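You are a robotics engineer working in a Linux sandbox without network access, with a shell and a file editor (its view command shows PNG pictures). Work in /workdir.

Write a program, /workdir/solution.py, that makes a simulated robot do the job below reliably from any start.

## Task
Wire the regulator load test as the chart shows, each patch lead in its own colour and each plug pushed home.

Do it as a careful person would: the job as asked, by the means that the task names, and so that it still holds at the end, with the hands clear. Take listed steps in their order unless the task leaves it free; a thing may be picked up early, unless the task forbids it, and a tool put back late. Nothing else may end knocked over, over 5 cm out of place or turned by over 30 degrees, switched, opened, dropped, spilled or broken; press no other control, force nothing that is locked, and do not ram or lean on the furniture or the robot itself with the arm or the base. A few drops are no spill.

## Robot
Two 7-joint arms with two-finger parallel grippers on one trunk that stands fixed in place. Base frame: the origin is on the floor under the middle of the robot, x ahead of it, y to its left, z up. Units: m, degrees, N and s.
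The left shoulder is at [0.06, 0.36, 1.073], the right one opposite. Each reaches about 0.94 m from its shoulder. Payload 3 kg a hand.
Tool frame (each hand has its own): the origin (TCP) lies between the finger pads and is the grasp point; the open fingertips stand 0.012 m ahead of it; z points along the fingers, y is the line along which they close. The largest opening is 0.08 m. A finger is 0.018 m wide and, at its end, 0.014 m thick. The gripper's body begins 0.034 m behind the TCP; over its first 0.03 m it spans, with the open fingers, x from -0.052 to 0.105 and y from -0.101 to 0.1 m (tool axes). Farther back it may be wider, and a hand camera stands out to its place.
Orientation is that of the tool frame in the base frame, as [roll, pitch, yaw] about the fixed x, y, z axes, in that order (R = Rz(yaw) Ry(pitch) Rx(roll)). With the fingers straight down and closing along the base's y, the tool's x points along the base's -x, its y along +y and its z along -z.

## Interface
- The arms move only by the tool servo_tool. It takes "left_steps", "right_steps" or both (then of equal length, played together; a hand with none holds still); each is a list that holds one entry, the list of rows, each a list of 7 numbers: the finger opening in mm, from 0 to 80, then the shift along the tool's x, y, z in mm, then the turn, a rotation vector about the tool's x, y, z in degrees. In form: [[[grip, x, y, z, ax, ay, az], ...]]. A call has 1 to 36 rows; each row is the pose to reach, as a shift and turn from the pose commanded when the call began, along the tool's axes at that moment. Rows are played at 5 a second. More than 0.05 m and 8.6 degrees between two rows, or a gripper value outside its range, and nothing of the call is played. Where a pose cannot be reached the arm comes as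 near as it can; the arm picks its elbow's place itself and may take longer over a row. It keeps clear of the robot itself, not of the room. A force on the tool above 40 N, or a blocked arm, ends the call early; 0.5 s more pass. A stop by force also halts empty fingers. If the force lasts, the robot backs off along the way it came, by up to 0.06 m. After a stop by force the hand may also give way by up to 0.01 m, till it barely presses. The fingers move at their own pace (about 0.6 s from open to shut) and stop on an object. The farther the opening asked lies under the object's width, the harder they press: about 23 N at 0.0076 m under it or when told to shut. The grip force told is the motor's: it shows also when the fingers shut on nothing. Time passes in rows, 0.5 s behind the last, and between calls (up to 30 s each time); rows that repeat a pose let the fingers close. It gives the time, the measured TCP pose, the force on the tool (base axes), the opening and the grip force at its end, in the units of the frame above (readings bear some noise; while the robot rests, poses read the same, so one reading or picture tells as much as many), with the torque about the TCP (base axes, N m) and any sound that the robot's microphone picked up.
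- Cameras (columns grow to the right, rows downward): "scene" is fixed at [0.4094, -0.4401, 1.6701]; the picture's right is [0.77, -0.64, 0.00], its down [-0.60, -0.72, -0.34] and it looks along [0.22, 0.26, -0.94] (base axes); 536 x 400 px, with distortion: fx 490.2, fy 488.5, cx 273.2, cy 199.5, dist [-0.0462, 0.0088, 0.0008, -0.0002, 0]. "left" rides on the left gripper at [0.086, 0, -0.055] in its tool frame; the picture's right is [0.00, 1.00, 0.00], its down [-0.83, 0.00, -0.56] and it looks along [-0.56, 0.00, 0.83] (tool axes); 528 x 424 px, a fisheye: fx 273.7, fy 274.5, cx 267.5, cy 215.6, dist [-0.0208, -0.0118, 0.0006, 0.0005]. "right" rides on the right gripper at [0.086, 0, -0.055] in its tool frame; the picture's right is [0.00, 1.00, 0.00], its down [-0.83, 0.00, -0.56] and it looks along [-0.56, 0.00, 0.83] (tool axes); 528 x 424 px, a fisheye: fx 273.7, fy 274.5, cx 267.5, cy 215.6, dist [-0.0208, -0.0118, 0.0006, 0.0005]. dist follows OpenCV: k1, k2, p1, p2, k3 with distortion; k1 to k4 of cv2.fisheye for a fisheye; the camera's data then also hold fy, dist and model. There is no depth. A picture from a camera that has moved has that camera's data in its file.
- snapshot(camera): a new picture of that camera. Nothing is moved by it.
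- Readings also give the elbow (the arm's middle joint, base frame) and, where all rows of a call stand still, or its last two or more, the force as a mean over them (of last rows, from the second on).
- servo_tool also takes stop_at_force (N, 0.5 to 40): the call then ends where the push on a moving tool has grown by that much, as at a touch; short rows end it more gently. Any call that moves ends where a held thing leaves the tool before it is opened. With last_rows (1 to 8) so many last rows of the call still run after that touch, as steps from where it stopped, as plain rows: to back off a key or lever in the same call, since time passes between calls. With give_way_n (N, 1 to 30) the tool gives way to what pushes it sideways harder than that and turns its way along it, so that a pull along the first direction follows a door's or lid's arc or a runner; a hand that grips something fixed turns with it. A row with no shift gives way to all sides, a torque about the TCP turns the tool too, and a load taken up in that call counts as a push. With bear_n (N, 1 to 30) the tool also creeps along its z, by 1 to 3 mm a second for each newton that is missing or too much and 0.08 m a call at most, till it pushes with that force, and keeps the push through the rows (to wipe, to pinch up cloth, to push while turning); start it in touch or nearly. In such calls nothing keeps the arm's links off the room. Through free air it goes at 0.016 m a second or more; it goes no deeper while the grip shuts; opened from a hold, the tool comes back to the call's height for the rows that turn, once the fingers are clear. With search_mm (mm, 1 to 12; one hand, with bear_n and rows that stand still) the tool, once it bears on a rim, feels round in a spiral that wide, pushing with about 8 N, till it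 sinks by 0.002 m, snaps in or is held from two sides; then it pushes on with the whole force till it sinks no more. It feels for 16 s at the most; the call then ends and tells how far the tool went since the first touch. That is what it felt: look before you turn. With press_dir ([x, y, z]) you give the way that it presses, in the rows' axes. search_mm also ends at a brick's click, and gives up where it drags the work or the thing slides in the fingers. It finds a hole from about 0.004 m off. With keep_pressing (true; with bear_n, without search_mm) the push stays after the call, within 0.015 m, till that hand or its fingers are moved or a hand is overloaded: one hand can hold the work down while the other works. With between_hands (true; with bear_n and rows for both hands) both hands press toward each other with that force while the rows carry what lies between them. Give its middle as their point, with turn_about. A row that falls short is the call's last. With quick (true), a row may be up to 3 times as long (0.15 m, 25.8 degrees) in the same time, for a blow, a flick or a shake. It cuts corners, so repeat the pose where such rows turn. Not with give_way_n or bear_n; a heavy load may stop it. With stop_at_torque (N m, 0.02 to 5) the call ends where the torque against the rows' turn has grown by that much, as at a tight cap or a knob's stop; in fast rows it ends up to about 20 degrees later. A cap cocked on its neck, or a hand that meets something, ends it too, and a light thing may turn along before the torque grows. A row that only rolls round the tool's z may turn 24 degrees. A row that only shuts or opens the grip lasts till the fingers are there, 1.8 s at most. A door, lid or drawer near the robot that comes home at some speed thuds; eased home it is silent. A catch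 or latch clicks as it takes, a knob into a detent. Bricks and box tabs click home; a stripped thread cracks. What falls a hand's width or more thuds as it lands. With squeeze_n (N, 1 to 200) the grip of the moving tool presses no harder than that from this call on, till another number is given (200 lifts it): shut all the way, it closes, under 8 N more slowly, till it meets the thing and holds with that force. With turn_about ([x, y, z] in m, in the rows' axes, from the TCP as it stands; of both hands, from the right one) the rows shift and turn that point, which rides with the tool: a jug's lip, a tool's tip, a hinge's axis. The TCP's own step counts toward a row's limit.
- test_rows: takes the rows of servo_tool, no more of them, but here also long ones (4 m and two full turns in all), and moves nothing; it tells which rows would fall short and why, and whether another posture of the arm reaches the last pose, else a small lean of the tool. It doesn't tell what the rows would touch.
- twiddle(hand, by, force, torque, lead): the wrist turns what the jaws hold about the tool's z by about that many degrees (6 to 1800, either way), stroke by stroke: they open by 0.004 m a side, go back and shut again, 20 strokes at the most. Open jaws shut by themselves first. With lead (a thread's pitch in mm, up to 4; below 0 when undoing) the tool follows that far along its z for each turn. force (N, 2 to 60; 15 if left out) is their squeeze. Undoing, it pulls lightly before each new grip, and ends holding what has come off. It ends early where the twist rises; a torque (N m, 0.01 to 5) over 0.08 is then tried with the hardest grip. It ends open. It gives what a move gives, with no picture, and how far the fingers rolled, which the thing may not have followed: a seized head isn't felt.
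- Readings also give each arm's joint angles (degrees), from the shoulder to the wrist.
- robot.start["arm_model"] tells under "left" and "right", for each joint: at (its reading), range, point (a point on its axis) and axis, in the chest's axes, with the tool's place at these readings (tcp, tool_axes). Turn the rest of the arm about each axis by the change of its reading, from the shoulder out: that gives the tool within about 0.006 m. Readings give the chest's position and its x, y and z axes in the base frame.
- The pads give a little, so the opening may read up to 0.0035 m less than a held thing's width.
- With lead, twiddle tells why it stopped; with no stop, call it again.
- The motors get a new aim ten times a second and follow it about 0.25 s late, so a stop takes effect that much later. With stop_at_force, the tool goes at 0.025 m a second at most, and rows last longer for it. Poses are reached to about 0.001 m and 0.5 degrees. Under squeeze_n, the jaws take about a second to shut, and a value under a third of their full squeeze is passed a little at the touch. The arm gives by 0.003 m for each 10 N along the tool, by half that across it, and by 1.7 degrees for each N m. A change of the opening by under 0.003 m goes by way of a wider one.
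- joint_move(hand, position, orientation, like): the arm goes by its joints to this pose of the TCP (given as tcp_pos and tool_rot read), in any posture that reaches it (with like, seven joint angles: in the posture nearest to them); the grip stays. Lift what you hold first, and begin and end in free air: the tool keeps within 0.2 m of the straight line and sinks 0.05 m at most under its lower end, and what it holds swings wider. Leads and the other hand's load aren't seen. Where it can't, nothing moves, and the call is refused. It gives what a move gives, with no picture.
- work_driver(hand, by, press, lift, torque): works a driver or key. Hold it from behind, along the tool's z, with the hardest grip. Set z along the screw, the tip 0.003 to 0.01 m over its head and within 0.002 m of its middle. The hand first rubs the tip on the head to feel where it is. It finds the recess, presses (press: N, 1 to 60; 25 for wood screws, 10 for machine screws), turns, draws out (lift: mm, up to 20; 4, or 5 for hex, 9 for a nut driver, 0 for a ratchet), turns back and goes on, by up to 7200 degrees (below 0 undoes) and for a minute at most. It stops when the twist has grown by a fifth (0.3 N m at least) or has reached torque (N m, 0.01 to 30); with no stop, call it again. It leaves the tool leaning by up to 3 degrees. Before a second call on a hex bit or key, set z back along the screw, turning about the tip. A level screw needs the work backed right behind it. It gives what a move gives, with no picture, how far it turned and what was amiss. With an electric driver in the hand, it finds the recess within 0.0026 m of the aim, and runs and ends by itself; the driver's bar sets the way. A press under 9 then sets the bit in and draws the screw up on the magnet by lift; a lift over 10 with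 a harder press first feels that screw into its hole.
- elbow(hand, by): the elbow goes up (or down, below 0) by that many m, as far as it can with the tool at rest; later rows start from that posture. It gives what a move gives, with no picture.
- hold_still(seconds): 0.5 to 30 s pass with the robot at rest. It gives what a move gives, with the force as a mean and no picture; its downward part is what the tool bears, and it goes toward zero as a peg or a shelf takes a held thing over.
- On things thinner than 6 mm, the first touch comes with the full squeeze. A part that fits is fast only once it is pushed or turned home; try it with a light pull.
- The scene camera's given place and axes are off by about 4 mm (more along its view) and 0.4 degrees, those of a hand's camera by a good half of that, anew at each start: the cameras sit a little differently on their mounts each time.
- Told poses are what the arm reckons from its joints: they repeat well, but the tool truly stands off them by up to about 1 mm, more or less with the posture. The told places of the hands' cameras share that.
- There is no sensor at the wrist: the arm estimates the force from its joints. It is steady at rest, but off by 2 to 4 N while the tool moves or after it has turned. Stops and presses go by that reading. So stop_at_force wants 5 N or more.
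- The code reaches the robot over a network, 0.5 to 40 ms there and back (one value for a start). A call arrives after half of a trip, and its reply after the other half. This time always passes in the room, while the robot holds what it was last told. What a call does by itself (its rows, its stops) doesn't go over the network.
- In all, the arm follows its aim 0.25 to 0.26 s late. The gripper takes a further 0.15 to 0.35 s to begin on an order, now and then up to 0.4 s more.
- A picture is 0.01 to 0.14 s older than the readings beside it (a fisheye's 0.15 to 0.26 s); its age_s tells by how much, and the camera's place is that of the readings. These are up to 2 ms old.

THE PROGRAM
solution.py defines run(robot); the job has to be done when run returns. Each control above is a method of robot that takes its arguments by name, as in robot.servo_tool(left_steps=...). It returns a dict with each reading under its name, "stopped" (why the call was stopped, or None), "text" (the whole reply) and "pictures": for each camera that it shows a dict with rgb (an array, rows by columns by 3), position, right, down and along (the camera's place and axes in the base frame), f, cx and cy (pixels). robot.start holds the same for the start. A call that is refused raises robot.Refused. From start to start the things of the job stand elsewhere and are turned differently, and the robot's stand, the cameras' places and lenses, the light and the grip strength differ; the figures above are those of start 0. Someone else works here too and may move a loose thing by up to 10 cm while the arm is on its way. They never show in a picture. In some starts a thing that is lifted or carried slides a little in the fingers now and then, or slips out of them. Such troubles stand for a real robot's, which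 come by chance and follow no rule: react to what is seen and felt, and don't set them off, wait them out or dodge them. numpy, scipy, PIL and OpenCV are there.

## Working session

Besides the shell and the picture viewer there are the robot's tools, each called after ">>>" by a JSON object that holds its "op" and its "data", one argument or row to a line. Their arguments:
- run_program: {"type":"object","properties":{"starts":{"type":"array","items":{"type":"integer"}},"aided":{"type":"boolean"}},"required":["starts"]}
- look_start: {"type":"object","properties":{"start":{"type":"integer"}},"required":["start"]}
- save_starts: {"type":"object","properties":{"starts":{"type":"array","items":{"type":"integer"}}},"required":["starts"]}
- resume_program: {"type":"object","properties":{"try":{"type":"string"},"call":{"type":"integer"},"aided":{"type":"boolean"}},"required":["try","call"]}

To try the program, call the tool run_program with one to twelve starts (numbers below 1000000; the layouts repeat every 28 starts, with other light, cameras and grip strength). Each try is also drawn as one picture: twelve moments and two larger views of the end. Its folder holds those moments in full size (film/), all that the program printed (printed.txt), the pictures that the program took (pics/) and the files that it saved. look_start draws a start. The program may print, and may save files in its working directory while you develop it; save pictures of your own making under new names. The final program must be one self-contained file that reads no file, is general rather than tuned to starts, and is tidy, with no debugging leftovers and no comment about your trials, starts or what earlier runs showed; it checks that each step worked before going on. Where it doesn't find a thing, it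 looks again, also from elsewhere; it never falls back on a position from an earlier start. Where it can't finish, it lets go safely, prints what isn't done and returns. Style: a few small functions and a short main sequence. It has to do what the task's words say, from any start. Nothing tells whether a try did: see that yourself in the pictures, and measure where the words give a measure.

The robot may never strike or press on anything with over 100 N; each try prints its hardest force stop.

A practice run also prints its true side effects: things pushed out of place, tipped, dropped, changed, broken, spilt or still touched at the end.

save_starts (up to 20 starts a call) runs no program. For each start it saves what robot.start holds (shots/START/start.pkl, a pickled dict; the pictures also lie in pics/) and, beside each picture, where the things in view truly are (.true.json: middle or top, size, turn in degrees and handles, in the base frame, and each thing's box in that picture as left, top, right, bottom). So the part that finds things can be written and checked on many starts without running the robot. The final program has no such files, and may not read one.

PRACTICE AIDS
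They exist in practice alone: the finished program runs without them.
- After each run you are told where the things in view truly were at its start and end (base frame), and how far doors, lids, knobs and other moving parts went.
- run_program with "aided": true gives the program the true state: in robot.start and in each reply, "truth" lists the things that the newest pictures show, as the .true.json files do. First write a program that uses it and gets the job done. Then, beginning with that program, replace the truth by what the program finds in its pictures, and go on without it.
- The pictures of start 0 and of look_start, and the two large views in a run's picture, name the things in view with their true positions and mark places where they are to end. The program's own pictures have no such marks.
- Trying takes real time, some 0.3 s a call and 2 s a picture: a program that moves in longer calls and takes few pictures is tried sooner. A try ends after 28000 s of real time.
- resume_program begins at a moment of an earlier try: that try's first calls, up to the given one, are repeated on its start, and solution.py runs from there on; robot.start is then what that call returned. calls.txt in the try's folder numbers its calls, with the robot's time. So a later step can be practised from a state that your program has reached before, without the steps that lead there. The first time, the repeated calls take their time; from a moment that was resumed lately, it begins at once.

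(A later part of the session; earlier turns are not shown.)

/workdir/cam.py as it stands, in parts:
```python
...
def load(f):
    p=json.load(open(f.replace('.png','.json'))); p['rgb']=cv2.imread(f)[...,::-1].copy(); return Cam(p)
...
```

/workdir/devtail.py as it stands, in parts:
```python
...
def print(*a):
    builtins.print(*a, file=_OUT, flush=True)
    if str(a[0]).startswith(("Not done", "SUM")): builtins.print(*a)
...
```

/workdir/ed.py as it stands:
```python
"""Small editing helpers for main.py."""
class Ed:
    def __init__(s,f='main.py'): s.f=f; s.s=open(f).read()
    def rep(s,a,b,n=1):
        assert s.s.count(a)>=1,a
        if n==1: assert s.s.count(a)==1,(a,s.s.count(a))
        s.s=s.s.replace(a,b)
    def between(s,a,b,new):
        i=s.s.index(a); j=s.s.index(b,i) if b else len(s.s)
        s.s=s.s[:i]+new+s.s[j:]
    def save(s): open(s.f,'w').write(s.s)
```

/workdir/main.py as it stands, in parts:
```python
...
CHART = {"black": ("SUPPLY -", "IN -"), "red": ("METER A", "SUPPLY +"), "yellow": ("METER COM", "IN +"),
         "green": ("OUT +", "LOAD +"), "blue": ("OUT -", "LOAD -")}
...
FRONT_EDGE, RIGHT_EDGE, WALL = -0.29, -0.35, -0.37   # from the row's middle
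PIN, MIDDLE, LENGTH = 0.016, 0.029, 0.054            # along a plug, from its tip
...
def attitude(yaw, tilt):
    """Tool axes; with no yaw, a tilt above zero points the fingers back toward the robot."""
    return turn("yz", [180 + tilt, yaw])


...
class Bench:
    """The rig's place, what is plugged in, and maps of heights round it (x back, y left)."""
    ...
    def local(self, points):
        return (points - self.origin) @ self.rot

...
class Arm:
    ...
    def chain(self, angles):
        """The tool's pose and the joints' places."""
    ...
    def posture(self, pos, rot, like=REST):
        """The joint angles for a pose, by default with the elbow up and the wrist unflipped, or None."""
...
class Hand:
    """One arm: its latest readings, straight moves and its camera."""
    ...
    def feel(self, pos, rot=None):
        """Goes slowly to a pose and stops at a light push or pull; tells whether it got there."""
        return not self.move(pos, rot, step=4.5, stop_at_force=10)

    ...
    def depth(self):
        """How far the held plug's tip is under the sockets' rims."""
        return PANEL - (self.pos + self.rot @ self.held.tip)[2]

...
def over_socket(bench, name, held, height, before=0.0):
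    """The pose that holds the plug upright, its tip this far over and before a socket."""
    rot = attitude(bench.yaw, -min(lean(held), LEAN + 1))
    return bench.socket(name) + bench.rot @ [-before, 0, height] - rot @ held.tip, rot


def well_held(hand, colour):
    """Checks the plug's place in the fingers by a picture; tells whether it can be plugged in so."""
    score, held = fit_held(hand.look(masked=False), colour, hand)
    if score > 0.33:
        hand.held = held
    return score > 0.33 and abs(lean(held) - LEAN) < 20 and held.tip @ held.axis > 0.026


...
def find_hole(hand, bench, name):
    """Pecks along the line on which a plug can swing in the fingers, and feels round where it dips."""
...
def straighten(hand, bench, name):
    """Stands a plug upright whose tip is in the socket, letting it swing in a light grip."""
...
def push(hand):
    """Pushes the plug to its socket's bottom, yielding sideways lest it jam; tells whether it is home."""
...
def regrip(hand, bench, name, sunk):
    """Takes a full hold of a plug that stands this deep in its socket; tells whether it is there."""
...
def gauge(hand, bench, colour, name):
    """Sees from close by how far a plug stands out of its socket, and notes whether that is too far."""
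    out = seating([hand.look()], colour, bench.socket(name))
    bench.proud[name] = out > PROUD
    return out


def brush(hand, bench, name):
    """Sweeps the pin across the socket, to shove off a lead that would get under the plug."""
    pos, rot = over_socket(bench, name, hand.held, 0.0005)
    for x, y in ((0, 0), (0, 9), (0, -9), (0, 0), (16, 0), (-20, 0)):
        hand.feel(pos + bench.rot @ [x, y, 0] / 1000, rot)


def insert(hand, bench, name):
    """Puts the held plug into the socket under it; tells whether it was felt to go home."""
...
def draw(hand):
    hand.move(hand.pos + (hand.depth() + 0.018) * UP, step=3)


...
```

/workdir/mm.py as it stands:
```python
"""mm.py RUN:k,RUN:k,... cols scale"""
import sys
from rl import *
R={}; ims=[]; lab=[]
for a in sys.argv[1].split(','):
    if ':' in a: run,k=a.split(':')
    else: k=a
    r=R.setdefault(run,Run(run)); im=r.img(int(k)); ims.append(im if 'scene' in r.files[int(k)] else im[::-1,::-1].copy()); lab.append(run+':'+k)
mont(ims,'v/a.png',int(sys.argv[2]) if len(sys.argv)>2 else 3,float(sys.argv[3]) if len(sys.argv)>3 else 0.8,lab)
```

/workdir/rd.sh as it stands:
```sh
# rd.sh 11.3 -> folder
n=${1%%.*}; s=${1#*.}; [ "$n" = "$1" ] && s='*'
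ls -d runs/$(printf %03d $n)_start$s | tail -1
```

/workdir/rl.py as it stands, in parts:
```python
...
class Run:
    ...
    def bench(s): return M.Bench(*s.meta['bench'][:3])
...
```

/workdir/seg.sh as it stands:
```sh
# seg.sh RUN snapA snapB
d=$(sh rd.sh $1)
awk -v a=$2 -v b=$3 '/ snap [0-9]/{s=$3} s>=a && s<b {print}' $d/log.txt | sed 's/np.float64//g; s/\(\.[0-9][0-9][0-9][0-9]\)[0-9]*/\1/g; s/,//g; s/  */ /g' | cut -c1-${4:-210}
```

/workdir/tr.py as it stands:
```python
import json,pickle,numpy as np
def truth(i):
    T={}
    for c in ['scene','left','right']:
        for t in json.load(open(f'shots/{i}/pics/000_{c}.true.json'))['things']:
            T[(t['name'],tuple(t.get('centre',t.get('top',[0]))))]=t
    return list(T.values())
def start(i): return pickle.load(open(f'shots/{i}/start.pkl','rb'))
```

```bash
cd /workdir && python3 at.py 23.23,24.25 all; python3 mm.py 23.23:0,1,2,3,4,5,6,7,24.25:0,1,2,3 4 0.85; sh seg.sh 23.23 0 3 150 | head -70
```

```text
--- 23.23
0 - [0-8] end blu:.59/-/4.4 POP H.60(-0.1)/.59(1.0) e(0,-1,1;p90/88) pk6.1 push8:13.7:20S push7:12.8:22S POP H.61(0.6)/.60(-0.1) e(-2,-2,1;p90/88) pk6.6 push9:13.7:22 push6:13.4:21S POP H.62(1.3)/.61(0.6) e(-1,-1,0;p90/88) pk5.5 push9:14.0:22S push5:13.8:18S POP
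--- 24.25
0 - [0-5] end yel:.69/-/3.0 POP H.58(-0.2)/.58(0.6) e(0,1,0;p90/89) pk7.0 push8:15.4:20S yel:.64/-/0.4
SUM 22.23:60
 #1 t825 hold_ [0.6732 -0.2518 0.8489] [-179.4 40.7 -179.6] F [2.3 2.1 2.4] gap 0.0205 q [35 35 -24 132 -1 -23 21] {'seconds': 0.6} 
 #2 snap 0
 seating blue 0.59 - 4.4
 #3 t828 servo [0.7104 -0.252 0.8105] [179.7 32.4 179.6] F [-4.0 -3.6 1.0] gap 0.0205 q [22 39 -14 120 -7 -11 22] {'stop_at_force': 10} 
 #4 t829 servo [0.7112 -0.2518 0.8096] [180.0 32.0 -179.8] F [-0.1 2.0 -0.1] gap 0.0205 q [22 39 -13 120 -8 -10 21] {'stop_at_force': 10} 
 #5 t830 servo [0.712 -0.2515 0.81] [-180.0 31.8 -179.7] F [2.2 4.3 0.1] gap 0.0117 q [22 39 -13 120 -8 -10 21] 
 #6 t833 servo [0.7114 -0.2522 0.8398] [-179.8 31.7 -179.7] F [1.8 1.7 -1.6] gap 0.0117 q [22 35 -14 122 -8 -7 21] pop 
 #7 t834 hold_ [0.7115 -0.2521 0.8397] [-179.8 31.7 -179.7] F [1.4 1.4 -1.3] gap 0.0117 q [22 35 -14 122 -8 -7 21] {'seconds': 0.6} 
 #8 snap 1
 held fit [(0.604 [-0.1 -0.0 0.0 -1.1]) (0.596 [-0.3 -0.4 1.0 -1.1])]
 TRUE prior blue err [-0.5 -0.1 0.7] pitch 89.7 true 88 yaw 29.8 true 0
 TRUE held blue err [-0.5 -1.2 0.8] pitch 89.6 true 88 yaw 27.6 true 0
 #9 t836 servo [0.7113 -0.2512 0.8225] [179.9 32.1 179.7] F [0.5 -0.1 1.4] gap 0.0117 q [23 38 -14 121 -7 -9 21] {'stop_at_force': 10} 
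 #10 t837 servo [0.7107 -0.2419 0.8226] [179.9 32.1 -179.8] F [-1.6 0.4 -0.5] gap 0.0117 q [24 38 -14 121 -7 -9 22] {'stop_at_force': 10} 
 #11 t838 servo [0.7112 -0.2603 0.8227] [-179.9 31.7 179.8] F [0.6 1.7 -1.3] gap 0.0117 q [21 37 -13 121 -8 -9 21] {'stop_at_force': 10} 
 #12 t839 servo [0.7111 -0.2518 0.8224] [179.9 32.2 179.7] F [-0.2 -2.2 0.5] gap 0.0117 q [22 38 -14 121 -7 -9 21] {'stop_at_force': 10} 
 #13 t841 servo [0.7267 -0.251 0.8227] [179.9 32.0 -179.8] F [-0.4 0.5 1.4] gap 0.0117 q [20 39 -12 118 -8 -7 20] {'stop_at_force': 10} 
 #14 t843 servo [0.6921 -0.2508 0.8227] [-179.6 32.4 180.0] F [2.4 -0.6 0.7] gap 0.0117 q [26 36 -16 125 -6 -12 21] {'stop_at_force': 10} 
 #15 t844 hold_ [0.692 -0.2507 0.8226] [-179.6 32.4 180.0] F [2.2 -0.4 1.2] gap 0.0117 q [26 36 -16 125 -6 -11 21] {'seconds': 0.6} 
 #16 snap 2
 #17 t845 servo [0.6913 -0.2505 0.8254] [-179.6 32.2 180.0] F [0.3 -0.4 -3.4] gap 0.0117 q [26 36 -16 125 -6 -11 21] 
 #18 t846 servo [0.7118 -0.2518 0.8265] [179.9 32.1 179.7] F [1.6 1.5 -0.6] gap 0.0117 q [22 37 -14 121 -7 -9 21] 
 #19 t847 servo [0.7111 -0.2507 0.8253] [179.8 32.1 -179.8] F [1.8 1.6 -0.7] gap 0.0117 q [22 37 -13 121 -7 -9 20] 
 #20 t848 servo [0.7117 -0.2512 0.8158] [179.8 32.4 -179.9] F [2.3 -1.7 3.5] gap 0.0117 q [22 39 -13 120 -7 -10 21] {'stop_at_force': 7} 
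 pecks [6.1]
 #21 t849 servo [0.7115 -0.2512 0.8131] [179.8 32.4 -179.9] F [2.1 -0.1 3.5] gap 0.0117 q [22 39 -13 120 -7 -10 21] 
 #22 t850 servo [0.7117 -0.2514 0.8123] [179.7 32.4 -179.9] F [0.6 -0.6 6.7] gap 0.0117 q [22 39 -13 120 -7 -11 21] 
 #23 t850 servo [0.7117 -0.2513 0.8113] [179.7 32.5 -179.9] F [0.4 -0.8 8.9] gap 0.0117 q [22 39 -13 120 -7 -11 21] 
 #24 t851 servo [0.7115 -0.2514 0.8097] [179.6 32.7 -179.9] F [2.0 -0.8 10.5] gap 0.0117 q [22 40 -13 120 -7 -11 21] 
 #25 t852 servo [0.7115 -0.2514 0.8093] [179.6 32.8 -179.9] F [1.3 -1.6 14.0] gap 0.0117 q [22 40 -13 120 -7 -11 21] 
 #26 t853 servo [0.7116 -0.2516 0.8089] [179.5 32.7 -179.9] F [-0.8 0.1 15.3] gap 0.0117 q [21 40 -13 120 -7 -12 21] 
 #27 t853 servo [0.7115 -0.2516 0.8082] [179.4 32.8 180.0] F [-1.9 -0.3 19.0] gap 0.0117 q [21 40 -13 120 -7 -12 21] snap 
 #28 t854 servo [0.7114 -0.2517 0.8082] [179.3 33.0 180.0] F [0.3 0.5 19.1] gap 0.0117 q [21 40 -13 120 -7 -12 21] 
 pushed 8 13.7 [-1.5 -1.1 19.8] ['snap']
 #29 t855 servo [0.7116 -0.2515 0.8085] [179.7 32.5 -179.9] F [3.1 -1.6 4.1] gap 0.0117 q [22 40 -13 120 -6 -11 21] 
 #30 t857 servo [0.7114 -0.2514 0.8087] [179.7 32.7 -180.0] F [-0.4 -1.1 -0.7] gap 0.0195 q [22 40 -13 120 -6 -11 21] 
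 #31 t857 servo [0.7104 -0.2523 0.8086] [-179.5 31.4 -179.5] F [-0.5 -0.7 0.7] gap 0.0195 q [22 39 -14 120 -6 -9 20] {'stop_at_force': 10} 
 #32 t858 servo [0.7104 -0.2518 0.8099] [179.7 31.6 179.6] F [-1.9 0.4 -0.5] gap 0.0195 q [22 39 -13 120 -6 -10 21] {'stop_at_force': 10} 
 #33 t860 servo [0.7102 -0.2513 0.8101] [179.7 31.6 179.6] F [-2.1 2.4 -0.9] gap 0.0117 q [22 39 -13 120 -6 -10 21] 
 #34 t860 servo [0.7102 -0.2513 0.8101] [179.6 31.6 179.5] F [-4.5 2.9 2.5] gap 0.0117 q [22 39 -13 120 -6 -10 21] 
 #35 t861 servo [0.7102 -0.2513 0.81] [179.6 31.8 179.5] F [-4.8 0.9 7.8] gap 0.0117 q [22 39 -13 120 -6 -10 21] 
 #36 t862 servo [0.7102 -0.2515 0.8098] [179.6 31.9 179.5] F [-6.4 0.0 13.1] gap 0.0117 q [22 39 -13 120 -6 -10 21] 
 #37 t862 servo [0.7102 -0.2515 0.8093] [179.5 32.2 179.4] F [-3.9 0.9 15.4] gap 0.0117 q [22 40 -13 120 -6 -11 21] 
 #38 t863 servo [0.71 -0.2514 0.8092] [179.5 32.2 179.4] F [-5.1 0.6 19.1] gap 0.0117 q [22 40 -13 120 -6 -11 21] 
 #39 t864 servo [0.71 -0.2513 0.8092] [179.5 32.3 179.4] F [-4.4 -0.6 20.6] gap 0.0117 q [22 40 -13 120 -6 -11 21] 
 #40 t865 servo [0.7099 -0.2513 0.8092] [179.5 32.5 179.4] F [-3.1 0.0 21.9] gap 0.0117 q [22 40 -13 120 -6 -11 21] 
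 pushed 7 12.8 [-1.2 -0.4 22.4] ['snap']
 #41 t865 servo [0.7107 -0.2514 0.8108] [179.6 31.7 179.5] F [-3.1 2.6 2.3] gap 0.0117 q [22 39 -13 120 -6 -10 21] 
 #42 t868 servo [0.7114 -0.2524 0.84] [179.7 31.6 179.6] F [-0.1 1.7 -2.8] gap 0.0117 q [22 35 -13 122 -6 -7 20] pop 
 #43 t869 hold_ [0.7114 -0.2524 0.8398] [179.7 31.6 179.6] F [-0.2 1.6 -2.2] gap 0.0117 q [22 35 -13 122 -6 -7 20] {'seconds': 0.6} 
```

View /workdir/v/a.png

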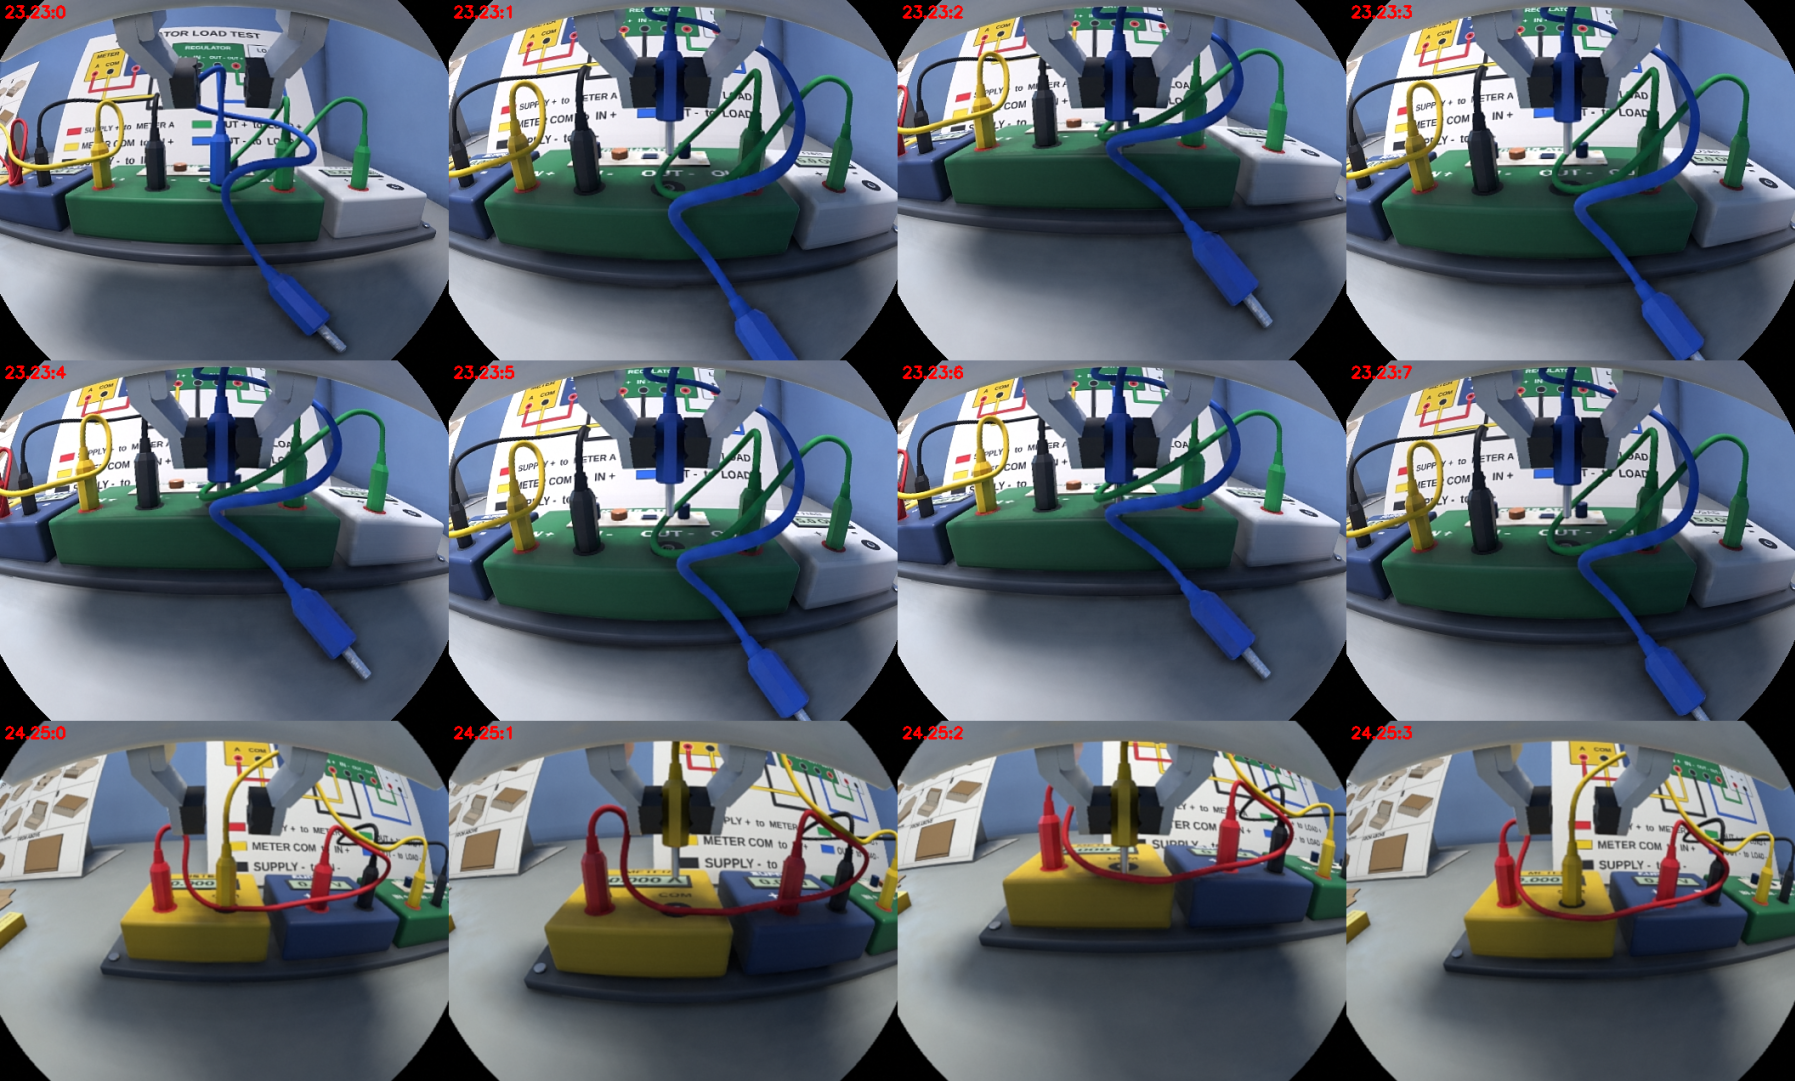

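```bash
cd /workdir && cat > p3.py <<'E'
from ed import Ed
e=Ed()
e.between('def brush(','def insert(','''def brush(hand, bench, name, stroke):
    """Sweeps the pin along a stroke (mm from the socket), to shove off a lead that would get under the plug."""
    pos, rot = over_socket(bench, name, hand.held, 0.0005)
    path = [(*point, 17) for point in stroke[:1]] + [(*point, 0) for point in stroke] + [(*point, 17) for point in stroke[-1:]]
    for point in path + [(0, 0, 17)] * bool(path):
        hand.feel(pos + bench.rot @ point / 1000, rot)


''')
e.save()
E
python3 p3.py
cat > e6.py <<'E'
def experiment(robot, hand, bench, info):
    name = info["name"]; colour = next(c for c in CHART if name in CHART[c])
    out = gauge(hand, bench, colour, name)
    regrip(hand, bench, name, PIN - out); draw(hand)
    well_held(hand, colour)
    for stroke in ([(0,0),(-25,0)], [(-25,0),(18,0)], [(20,0),(-28,0)], [(0,0),(-40,0)], [(-30, 10), (0, 10), (0,-10)], [(0,0),(-22,0),(-26,-30)], [(0,0),(-22,0),(-26,30)]):
        brush(hand, bench, name, stroke)
        well_held(hand, colour)
E
python3 mkx.py e6.py 22.23:60
```

```text
022_start23 call 554
```

>>> {"op": "resume_program", "data": {
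  "try": "022_start23",
  "call": 554,
  "aided": true
}}

```text
start 23: the program ran to its end; ended at 904 s after 62 calls; force stops 0; side effects: lt blue lead a is still touched; lt blue lead is still touched; picture: runs/025_start23/film.png
truly, at the start (base frame, m): yellow patch lead middle [0.633, 0.021, 0.753]; yellow patch plug middle [0.575, 0.1, 0.756], turned -128.0 degrees; yellow patch plug middle [0.548, 0.065, 0.756], turned -128.0 degrees; green patch lead middle [0.617, -0.045, 0.753]; green patch plug middle [0.531, 0.0, 0.756], turned -105.0 degrees; green patch plug middle [0.52, -0.043, 0.756], turned -105.0 degrees; black patch lead middle [0.579, -0.084, 0.754]; black patch plug middle [0.488, -0.118, 0.756], turned -56.0 degrees; black patch plug middle [0.512, -0.154, 0.756], turned -57.0 degrees; red patch lead middle [0.644, -0.263, 0.753]; red patch plug middle [0.56, -0.237, 0.756], turned -86.0 degrees; red patch plug middle [0.562, -0.28, 0.756], turned -86.0 degrees; blue patch lead middle [0.664, -0.347, 0.766]; blue patch plug middle [0.616, -0.336, 0.756], turned -82.0 degrees; blue patch plug middle [0.622, -0.379, 0.756], turned -82.0 degrees; logic analyser middle [0.59, 0.23, 0.758], turned 7.0 degrees
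truly, at the end (base frame, m): yellow patch lead middle [0.706, -0.112, 0.826]; yellow patch plug middle [0.714, -0.01, 0.799], turned 91.0 degrees; yellow patch plug middle [0.714, -0.171, 0.799], turned -90.0 degrees; green patch lead middle [0.725, -0.292, 0.823]; green patch plug middle [0.714, -0.291, 0.799], turned -88.0 degrees; green patch plug middle [0.714, -0.35, 0.799], turned 136.0 degrees; black patch lead middle [0.765, -0.16, 0.848]; black patch plug middle [0.714, -0.112, 0.799], turned -135.0 degrees; black patch plug middle [0.714, -0.211, 0.799], turned -90.0 degrees; red patch lead middle [0.72, -0.042, 0.815]; red patch plug middle [0.714, 0.03, 0.799], turned 135.0 degrees; red patch plug middle [0.714, -0.072, 0.799], turned -90.0 degrees; blue patch lead middle [0.698, -0.272, 0.838]; blue patch plug middle [0.714, -0.25, 0.832], turned -90.0 degrees; blue patch plug middle [0.659, -0.311, 0.759], turned -28.0 degrees; wiring chart middle [0.965, -0.189, 0.883], turned -85.0 degrees
SUM 22.23:60
SUM z [0.759, 0.832] 10
SUM cpu 3 calls 62 pics 11
```

```bash
cd /workdir && python3 at.py 25.23 all; python3 mm.py 25.23:1,2,3,4,5,6,7,8 4 0.85
```

```text
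--- 25.23
0 - [0-10] end blu:.57/-/4.2 POP H.62(0.0)/.61(-0.7) e(-2,-1,0;p90/88) H.61(0.5)/.61(1.9) e(-2,-1,1;p90/88) H.61(0.0)/.60(0.0) e(-1,-1,1;p90/88) H.63(-0.6)/.62(-0.9) e(-2,-1,1;p90/88) H.63(0.2)/.62(-0.7) e(-1,-1,1;p90/88) H.61(0.1)/.60(-0.1) e(-1,-1,1;p90/87) H.62(-0.2)/.61(-0.0) e(-2,-2,1;p90/87) H.61(0.1)/.60(4.0) e(-1,-1,0;p90/87
```

View /workdir/v/a.png

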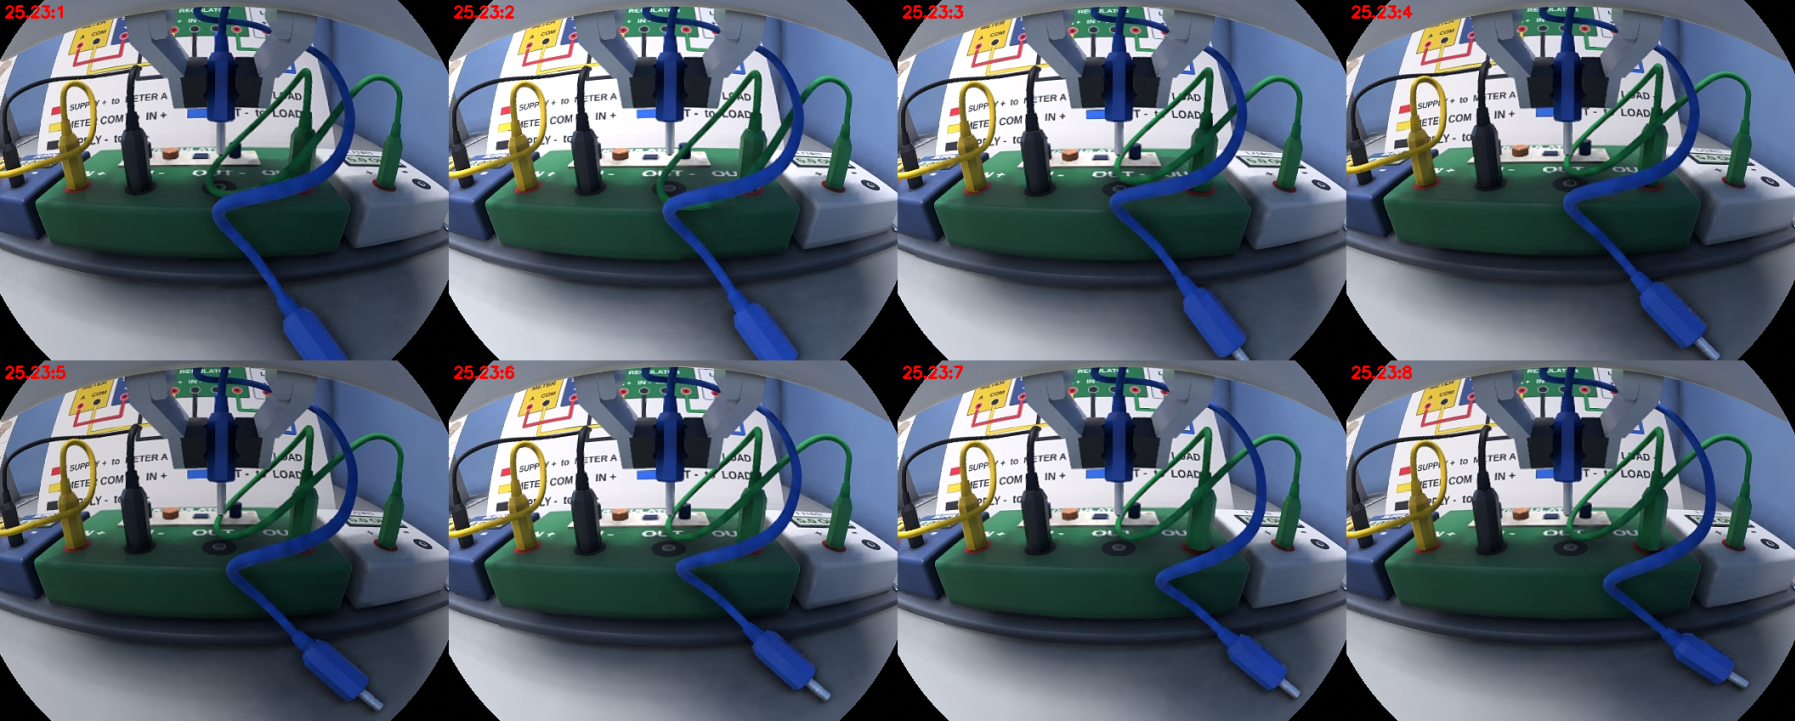

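```bash
cd /workdir && cat > p4.py <<'E'
from ed import Ed
e=Ed()
e.between('def brush(','def draw(','''def brush(hand, bench, name, outward):
    """Shoves a lead off the socket with the pin: outward from its middle, or else from front to back."""
    pos, rot = over_socket(bench, name, hand.held, 0.0005)
    stroke = [(0, 0), (0, 9), (0, -9), (0, 0), (16, 0), (-25, 0)] if outward else [(-28, 0), (18, 0)]
    for point in [(*stroke[0], 17)] + [(*point, 0) for point in stroke] + [(*stroke[-1], 17), (0, 0, 17)]:
        hand.feel(pos + bench.rot @ point / 1000, rot)


def insert(hand, bench, name):
    """Puts the held plug into the socket under it; tells whether it was heard to snap in."""
    hand.heard = ""
    if find_hole(hand, bench, name):
        straighten(hand, bench, name)
        if not push(hand) and regrip(hand, bench, name, min(hand.depth(), 0.012)):
            push(hand)
    return "snap" in hand.heard


''')
e.rep('''    for retries in range(4):''','''    for retries in range(5):''')
e.rep('''            brush(hand, bench, name)''','''            brush(hand, bench, name, outward=retries % 2)''')
e.rep('retries < 3','retries < 4')
e.save()
E
python3 p4.py; grep -n "#47[0-9] \|#46[5-9] " runs/022_start25/log.txt | cut -c1-260; echo; grep -n "#58[0-9] " runs/022_start14/log.txt | cut -c1-260; cat t15.py
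```

```text
692:    #465 snap 47
697:    #466 t684 servo [0.5658, -0.2742, 0.783] [-179.7, 29.9, 174.1] F [0.5, 1.1, 0.5] gap 0.0182 q [38, 34, -25, 146, -2, -25, 28] {'stop_at_force': 12}   
698:    #467 t685 servo [0.5663, -0.2747, 0.7668] [-179.7, 29.9, 174.0] F [-1.0, -0.2, 1.1] gap 0.0182 q [37, 37, -24, 144, -2, -26, 29] {'stop_at_force': 8}   
699:    #468 t686 servo [0.5663, -0.2746, 0.7659] [-179.7, 29.9, 174.0] F [-1.3, -0.2, 0.5] gap 0.0117 q [37, 37, -24, 144, -2, -26, 29]    
700:    #469 t689 servo [0.5667, -0.2751, 0.8066] [-179.8, 29.9, 174.0] F [0.7, 1.1, -2.6] gap 0.0117 q [40, 30, -27, 147, -1, -22, 26] {'stop_at_force': 10}   
702:    #470 t690 joint [0.5646, -0.2403, 0.8061] [-179.7, 29.9, 174.0] F [1.8, 0.3, -1.6] gap 0.0117 q [46, 30, -28, 146, 4, -20, 27]    
703:    #471 t692 servo [0.5639, -0.2399, 0.8056] [-179.3, 30.0, -169.9] F [-1.3, 0.9, -0.8] gap 0.0117 q [32, 29, -20, 146, -14, -25, 21] {'stop_at_force': 10}   
704:    #472 t693 servo [0.5646, -0.2406, 0.8039] [-177.8, 29.2, -152.8] F [0.3, 0.4, -0.7] gap 0.0117 q [20, 29, -16, 143, -37, -25, 19] {'stop_at_force': 10}   
705:    #473 t694 servo [0.5644, -0.2392, 0.8025] [-177.7, 28.8, -137.1] F [0.1, -1.7, 0.2] gap 0.0117 q [2, 31, -4, 137, -62, -23, 21] {'stop_at_force': 10}   
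706:    #474 t696 joint [0.5641, -0.2396, 0.8023] [-177.8, 28.8, -137.3] F [0.3, -1.0, -1.2] gap 0.0117 q [-21, 31, 26, 145, -18, -17, -25]    
707:    #475 t698 servo [0.5652, -0.2394, 0.8017] [-177.1, 28.2, -120.6] F [1.0, 0.3, -0.7] gap 0.0117 q [-37, 36, 38, 141, -32, -7, -34] {'stop_at_force': 10}   
708:    #476 t700 servo [0.5645, -0.2253, 0.8025] [-176.8, 27.7, -114.2] F [0.1, -0.7, 0.7] gap 0.0117 q [-40, 38, 41, 140, -35, -2, -38] {'stop_at_force': 10}  stopped in row 3 (right hand): the arm was blocked (forearm on something outside); the com 
710:    #477 t702 servo [0.5645, -0.2249, 0.8355] [-176.8, 27.7, -114.2] F [-0.5, -0.6, 0.3] gap 0.0117 q [-48, 35, 50, 142, -34, 2, -38] {'stop_at_force': 10}  stopped in row 9 (right hand): the arm was blocked (forearm on something outside); the com 
711:    #478 t704 servo [0.5665, -0.2254, 0.8565] [-179.4, 23.8, -131.2] F [-0.4, 0.0, -1.2] gap 0.0117 q [-40, 25, 46, 143, -26, 2, -23] {'stop_at_force': 10}   
712:    #479 t705 servo [0.5696, -0.2251, 0.878] [178.7, 19.0, -148.3] F [0.9, -0.3, 0.8] gap 0.0117 q [-32, 17, 42, 143, -18, 7, -7] {'stop_at_force': 10}   

858:    #580 t901 servo [0.5534, -0.3692, 0.8044] [179.8, 19.9, 133.0] F [1.3, -1.4, -0.7] gap 0.0107 q [39, 26, -37, 145, -17, 2, 70] {'stop_at_force': 10}   
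859:    #581 t903 servo [0.5534, -0.3688, 0.8006] [179.9, 19.7, 148.9] F [0.3, -0.2, 0.6] gap 0.0107 q [30, 25, -31, 146, -24, -5, 58] {'stop_at_force': 10}   
860:    #582 t904 servo [0.554, -0.3694, 0.7968] [179.9, 20.1, 164.3] F [-0.6, 0.7, 0.5] gap 0.0107 q [19, 25, -24, 146, -33, -10, 47] {'stop_at_force': 10}   
861:    #583 t905 servo [0.5542, -0.3698, 0.793] [179.9, 19.9, -179.9] F [-0.6, 1.7, -0.9] gap 0.0107 q [4, 26, -13, 144, -44, -12, 38] {'stop_at_force': 10}   
862:    #584 t907 servo [0.5544, -0.3699, 0.7683] [179.8, 19.9, 180.0] F [-1.7, 0.1, 0.6] gap 0.0107 q [8, 31, -17, 142, -42, -16, 37] {'stop_at_force': 10}   
863:    #585 t908 servo [0.5542, -0.3696, 0.7679] [179.9, 19.5, -179.9] F [-1.3, -0.9, -1.6] gap 0.0118 q [7, 31, -16, 142, -42, -15, 37] {'squeeze_n': 3}   
864:    #586 t910 servo [0.5558, -0.3666, 0.7683] [-179.7, 8.1, -179.3] F [-1.9, -0.7, -1.2] gap 0.0118 q [-20, 28, 12, 138, -38, 8, 28]   stopped in row 5 (right hand): the arm was blocked (forearm on something outside); the com 
865:    #587 t912 servo [0.5581, -0.3665, 0.7688] [-179.9, 2.3, -179.2] F [0.4, -0.7, -0.6] gap 0.0118 q [-25, 29, 19, 136, -32, 17, 22] {'stop_at_force': 8}  stopped in row 3 (right hand): the arm was blocked (forearm on something outside); the com 
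866:    #588 t913 servo [0.5573, -0.3665, 0.7685] [-179.8, 2.2, -179.2] F [-0.4, -0.2, 0.5] gap 0.0107 q [-25, 29, 19, 136, -32, 17, 22] {'squeeze_n': 200}   
867:    #589 t916 servo [0.5568, -0.3674, 0.8199] [-179.9, 2.3, -179.2] F [0.4, 0.6, -0.6] gap 0.0107 q [-30, 21, 26, 138, -24, 22, 16] {'stop_at_force': 10}   
import sys,re,os,numpy as np, main as M
from main import *
from tr import start
class R: pass
r=R(); r.start=start(0); h=Hand(r,'right')
np.set_printoptions(linewidth=200,suppress=True)
for a in sys.argv[1].split(','):
    run,n=a.split(':'); d=os.popen('sh rd.sh %s'%run).read().strip()
    import pickle; b=Bench(*pickle.load(open(d+'/log.pkl','rb'))[0]['bench'])
    for l in open(d+'/log.txt'):
        m=re.match(r'\s+#(\d+) t\d+ (\w+) \[(.*?)\] \[(.*?)\] F \[(.*?)\] gap (\S+) q \[(.*?)\]',l)
        if m and int(n)-int(sys.argv[2])<=int(m.group(1))<=int(n):
            q=np.array(eval(m.group(7))); p,Rm,J=h.arm.chain(q); P=b.local(p+hand_points(20)@Rm.T)
            print(run,m.group(1),m.group(2),b.local(np.array(eval(m.group(3)))).round(3),np.round(eval(m.group(4))),'F',np.round(eval(m.group(5))),q,'J4,6,7',(b.local(J[[3,5,6]])*1000).round().astype(int).tolist(),'hand miny %.3f'%P[:,1].min(),l.split('hand):')[-1][:150] if 'stopped' in l else '')
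print(h.arm.points.round(3).tolist(),h.arm.range.tolist())
```

```bash
cd /workdir && python3 t15.py 22.25:477,22.14:587 6 | cut -c1-230; grep -c "forearm\|elbow on\|upper" runs/02[12]_*/log.txt | grep -v ":0"; python3 - <<'E'
import numpy as np
from main import *
from tr import start
class R: pass
r=R(); r.start=start(0); h=Hand(r,'right')
np.set_printoptions(linewidth=200,suppress=True)
import pickle
for d,poses in (('022_start14',[([0.5542,-0.3696,0.768],attitude(0,t)) for t in (-20,-10,0,10,30,50)]),('022_start25',[([0.5645,-0.24,0.802],attitude(y-360,-28)) for y in (0,20,40,60,80,100,120,140,170)])):
    b=Bench(*pickle.load(open('runs/%s/log.pkl'%d,'rb'))[0]['bench']); h.arm.wall=b.origin[1]+WALL; print(h.arm.wall)
    for p,Rm in poses:
        q=h.arm.posture(np.array(p),Rm); print(q if q is None else (q.round(), (b.local(h.arm.chain(q)[2][[3,5]])*1000).round().tolist()))
E
```

```text
22.25 471 servo [-0.15  -0.011  0.806] [-179.   30. -170.] F [-1.  1. -1.] [ 32  29 -20 146 -14 -25  21] J4,6,7 [[-451, -38, 1312], [-315, -67, 945], [-197, -14, 895]] hand miny -0.119 
22.25 472 servo [-0.149 -0.012  0.804] [-178.   29. -153.] F [ 0.  0. -1.] [ 20  29 -16 143 -37 -25  19] J4,6,7 [[-437, -76, 1311], [-291, -110, 948], [-191, -31, 895]] hand miny -0.136 
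22.25 473 servo [-0.149 -0.01   0.802] [-178.   29. -137.] F [ 0. -2.  0.] [  2  31  -4 137 -62 -23  21] J4,6,7 [[-420, -129, 1302], [-260, -146, 944], [-187, -41, 889]] hand miny -0.159 
22.25 474 joint [-0.15  -0.011  0.802] [-178.   29. -137.] F [ 0. -1. -1.] [-21  31  26 145 -18 -17 -25] J4,6,7 [[-430, -178, 1306], [-306, -91, 944], [-189, -38, 890]] hand miny -0.157 
22.25 475 servo [-0.148 -0.011  0.802] [-177.   28. -121.] F [ 1.  0. -1.] [-37  36  38 141 -32  -7 -34] J4,6,7 [[-433, -234, 1291], [-280, -114, 950], [-174, -43, 894]] hand miny -0.173 
22.25 476 servo [-0.149  0.004  0.802] [-177.   28. -114.] F [ 0. -1.  1.] [-40  38  41 140 -35  -2 -38] J4,6,7 [[-432, -246, 1284], [-274, -113, 950], [-175, -38, 889]] hand miny -0.167  the arm was blocked (forearm on something 

22.25 477 servo [-0.149  0.004  0.836] [-177.   28. -114.] F [-0. -1.  0.] [-48  35  50 142 -34   2 -38] J4,6,7 [[-457, -256, 1302], [-275, -112, 984], [-176, -36, 924]] hand miny -0.166  the arm was blocked (forearm on something 

22.14 581 servo [-0.16  -0.189  0.801] [180.  20. 149.] F [ 0. -0.  1.] [ 30  25 -31 146 -24  -5  58] J4,6,7 [[-461, -118, 1330], [-298, -192, 980], [-191, -168, 896]] hand miny -0.276 
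22.14 582 servo [-0.16  -0.19   0.797] [180.  20. 164.] F [-1.  1.  0.] [ 19  25 -24 146 -33 -10  47] J4,6,7 [[-452, -146, 1328], [-302, -216, 972], [-196, -178, 891]] hand miny -0.287 
22.14 583 servo [-0.16  -0.19   0.793] [ 180.   20. -180.] F [-1.  2. -1.] [  4  26 -13 144 -44 -12  38] J4,6,7 [[-442, -184, 1322], [-297, -240, 961], [-196, -185, 884]] hand miny -0.287 
22.14 584 servo [-0.159 -0.19   0.768] [180.  20. 180.] F [-2.  0.  1.] [  8  31 -17 142 -42 -16  37] J4,6,7 [[-422, -172, 1303], [-294, -243, 939], [-192, -189, 863]] hand miny -0.291 
22.14 585 servo [-0.16  -0.19   0.768] [ 180.   20. -180.] F [-1. -1. -2.] [  7  31 -16 142 -42 -15  37] J4,6,7 [[-422, -175, 1303], [-294, -243, 938], [-193, -189, 860]] hand miny -0.292 
22.14 586 servo [-0.158 -0.187  0.768] [-180.    8. -179.] F [-2. -1. -1.] [-20  28  12 138 -38   8  28] J4,6,7 [[-442, -239, 1314], [-262, -234, 965], [-170, -195, 870]] hand miny -0.298  the arm was blocked (forearm on something

22.14 587 servo [-0.156 -0.187  0.769] [-180.    2. -179.] F [ 0. -1. -1.] [-25  29  19 136 -32  17  22] J4,6,7 [[-442, -250, 1312], [-249, -223, 971], [-164, -189, 866]] hand miny -0.291  the arm was blocked (forearm on something

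[[0.06, -0.36, 1.073], [0.06, -0.36, 1.073], [-0.138, -0.356, 1.32], [-0.074, -0.356, 1.371], [0.307, -0.36, 1.274], [0.307, -0.36, 1.274], [0.395, -0.361, 1.167]] [[-164.0, 164.0], [-99.0, 99.0], [-164.0, 164.0], [6.0, 174.0], [-
runs/021_start14/log.txt:2
runs/022_start14/log.txt:2
runs/022_start25/log.txt:2
-0.5494648323097118
(array([ -0.,  29.,  -2., 146.,  -7., -15.,   5.]), [[-427.0, -185.0, 1308.0], [-313.0, -198.0, 933.0]])
(array([ -4.,  27.,   1., 142.,  -8.,   1.,   5.]), [[-437.0, -194.0, 1317.0], [-282.0, -198.0, 957.0]])
(array([ -7.,  27.,   4., 136.,  -7.,  17.,   4.]), [[-439.0, -199.0, 1318.0], [-247.0, -196.0, 975.0]])
(array([ -7.,  29.,   5., 129.,  -5.,  32.,   3.]), [[-432.0, -200.0, 1311.0], [-210.0, -194.0, 987.0]])
(array([ -6.,  37.,   5., 113.,  -4.,  61.,   2.]), [[-400.0, -199.0, 1278.0], [-132.0, -193.0, 991.0]])
(array([-5., 49.,  5., 92., -4., 89.,  2.]), [[-361.0, -200.0, 1217.0], [-58.0, -193.0, 968.0]])
-0.5987144211030409
(array([ 37.,  29., -21., 146.,  -2., -20.,  23.]), [[-460.0, -22.0, 1312.0], [-318.0, -45.0, 947.0]])
(array([  7.,  28.,   4., 146.,  -9., -21.,  -1.]), [[-437.0, -101.0, 1315.0], [-314.0, -69.0, 943.0]])
(array([-24.,  31.,  29., 145., -13., -15., -27.]), [[-431.0, -184.0, 1306.0], [-302.0, -87.0, 948.0]])
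(array([-35.,  34.,  47., 140.,  34.,  -1., -91.]), [[-437.0, -210.0, 1304.0], [-273.0, -50.0, 985.0]])
(array([ -33.,   32.,   42.,  136.,   29.,   14., -105.]), [[-441.0, -203.0, 1310.0], [-246.0, -72.0, 995.0]])
(array([ -31.,   32.,   38.,  131.,   20.,   28., -115.]), [[-437.0, -201.0, 1307.0], [-217.0, -88.0, 1002.0]])
(array([ -29.,   34.,   35.,  125.,   10.,   40., -124.]), [[-428.0, -200.0, 1298.0], [-186.0, -94.0, 1008.0]])
(array([ -23.,   35.,   31.,  119.,    3.,   50., -136.]), [[-417.0, -185.0, 1291.0], [-157.0, -84.0, 1015.0]])
(array([ -18.,   38.,   30.,  112.,   -9.,   62., -153.]), [[-403.0, -170.0, 1279.0], [-129.0, -56.0, 1022.0]])
```

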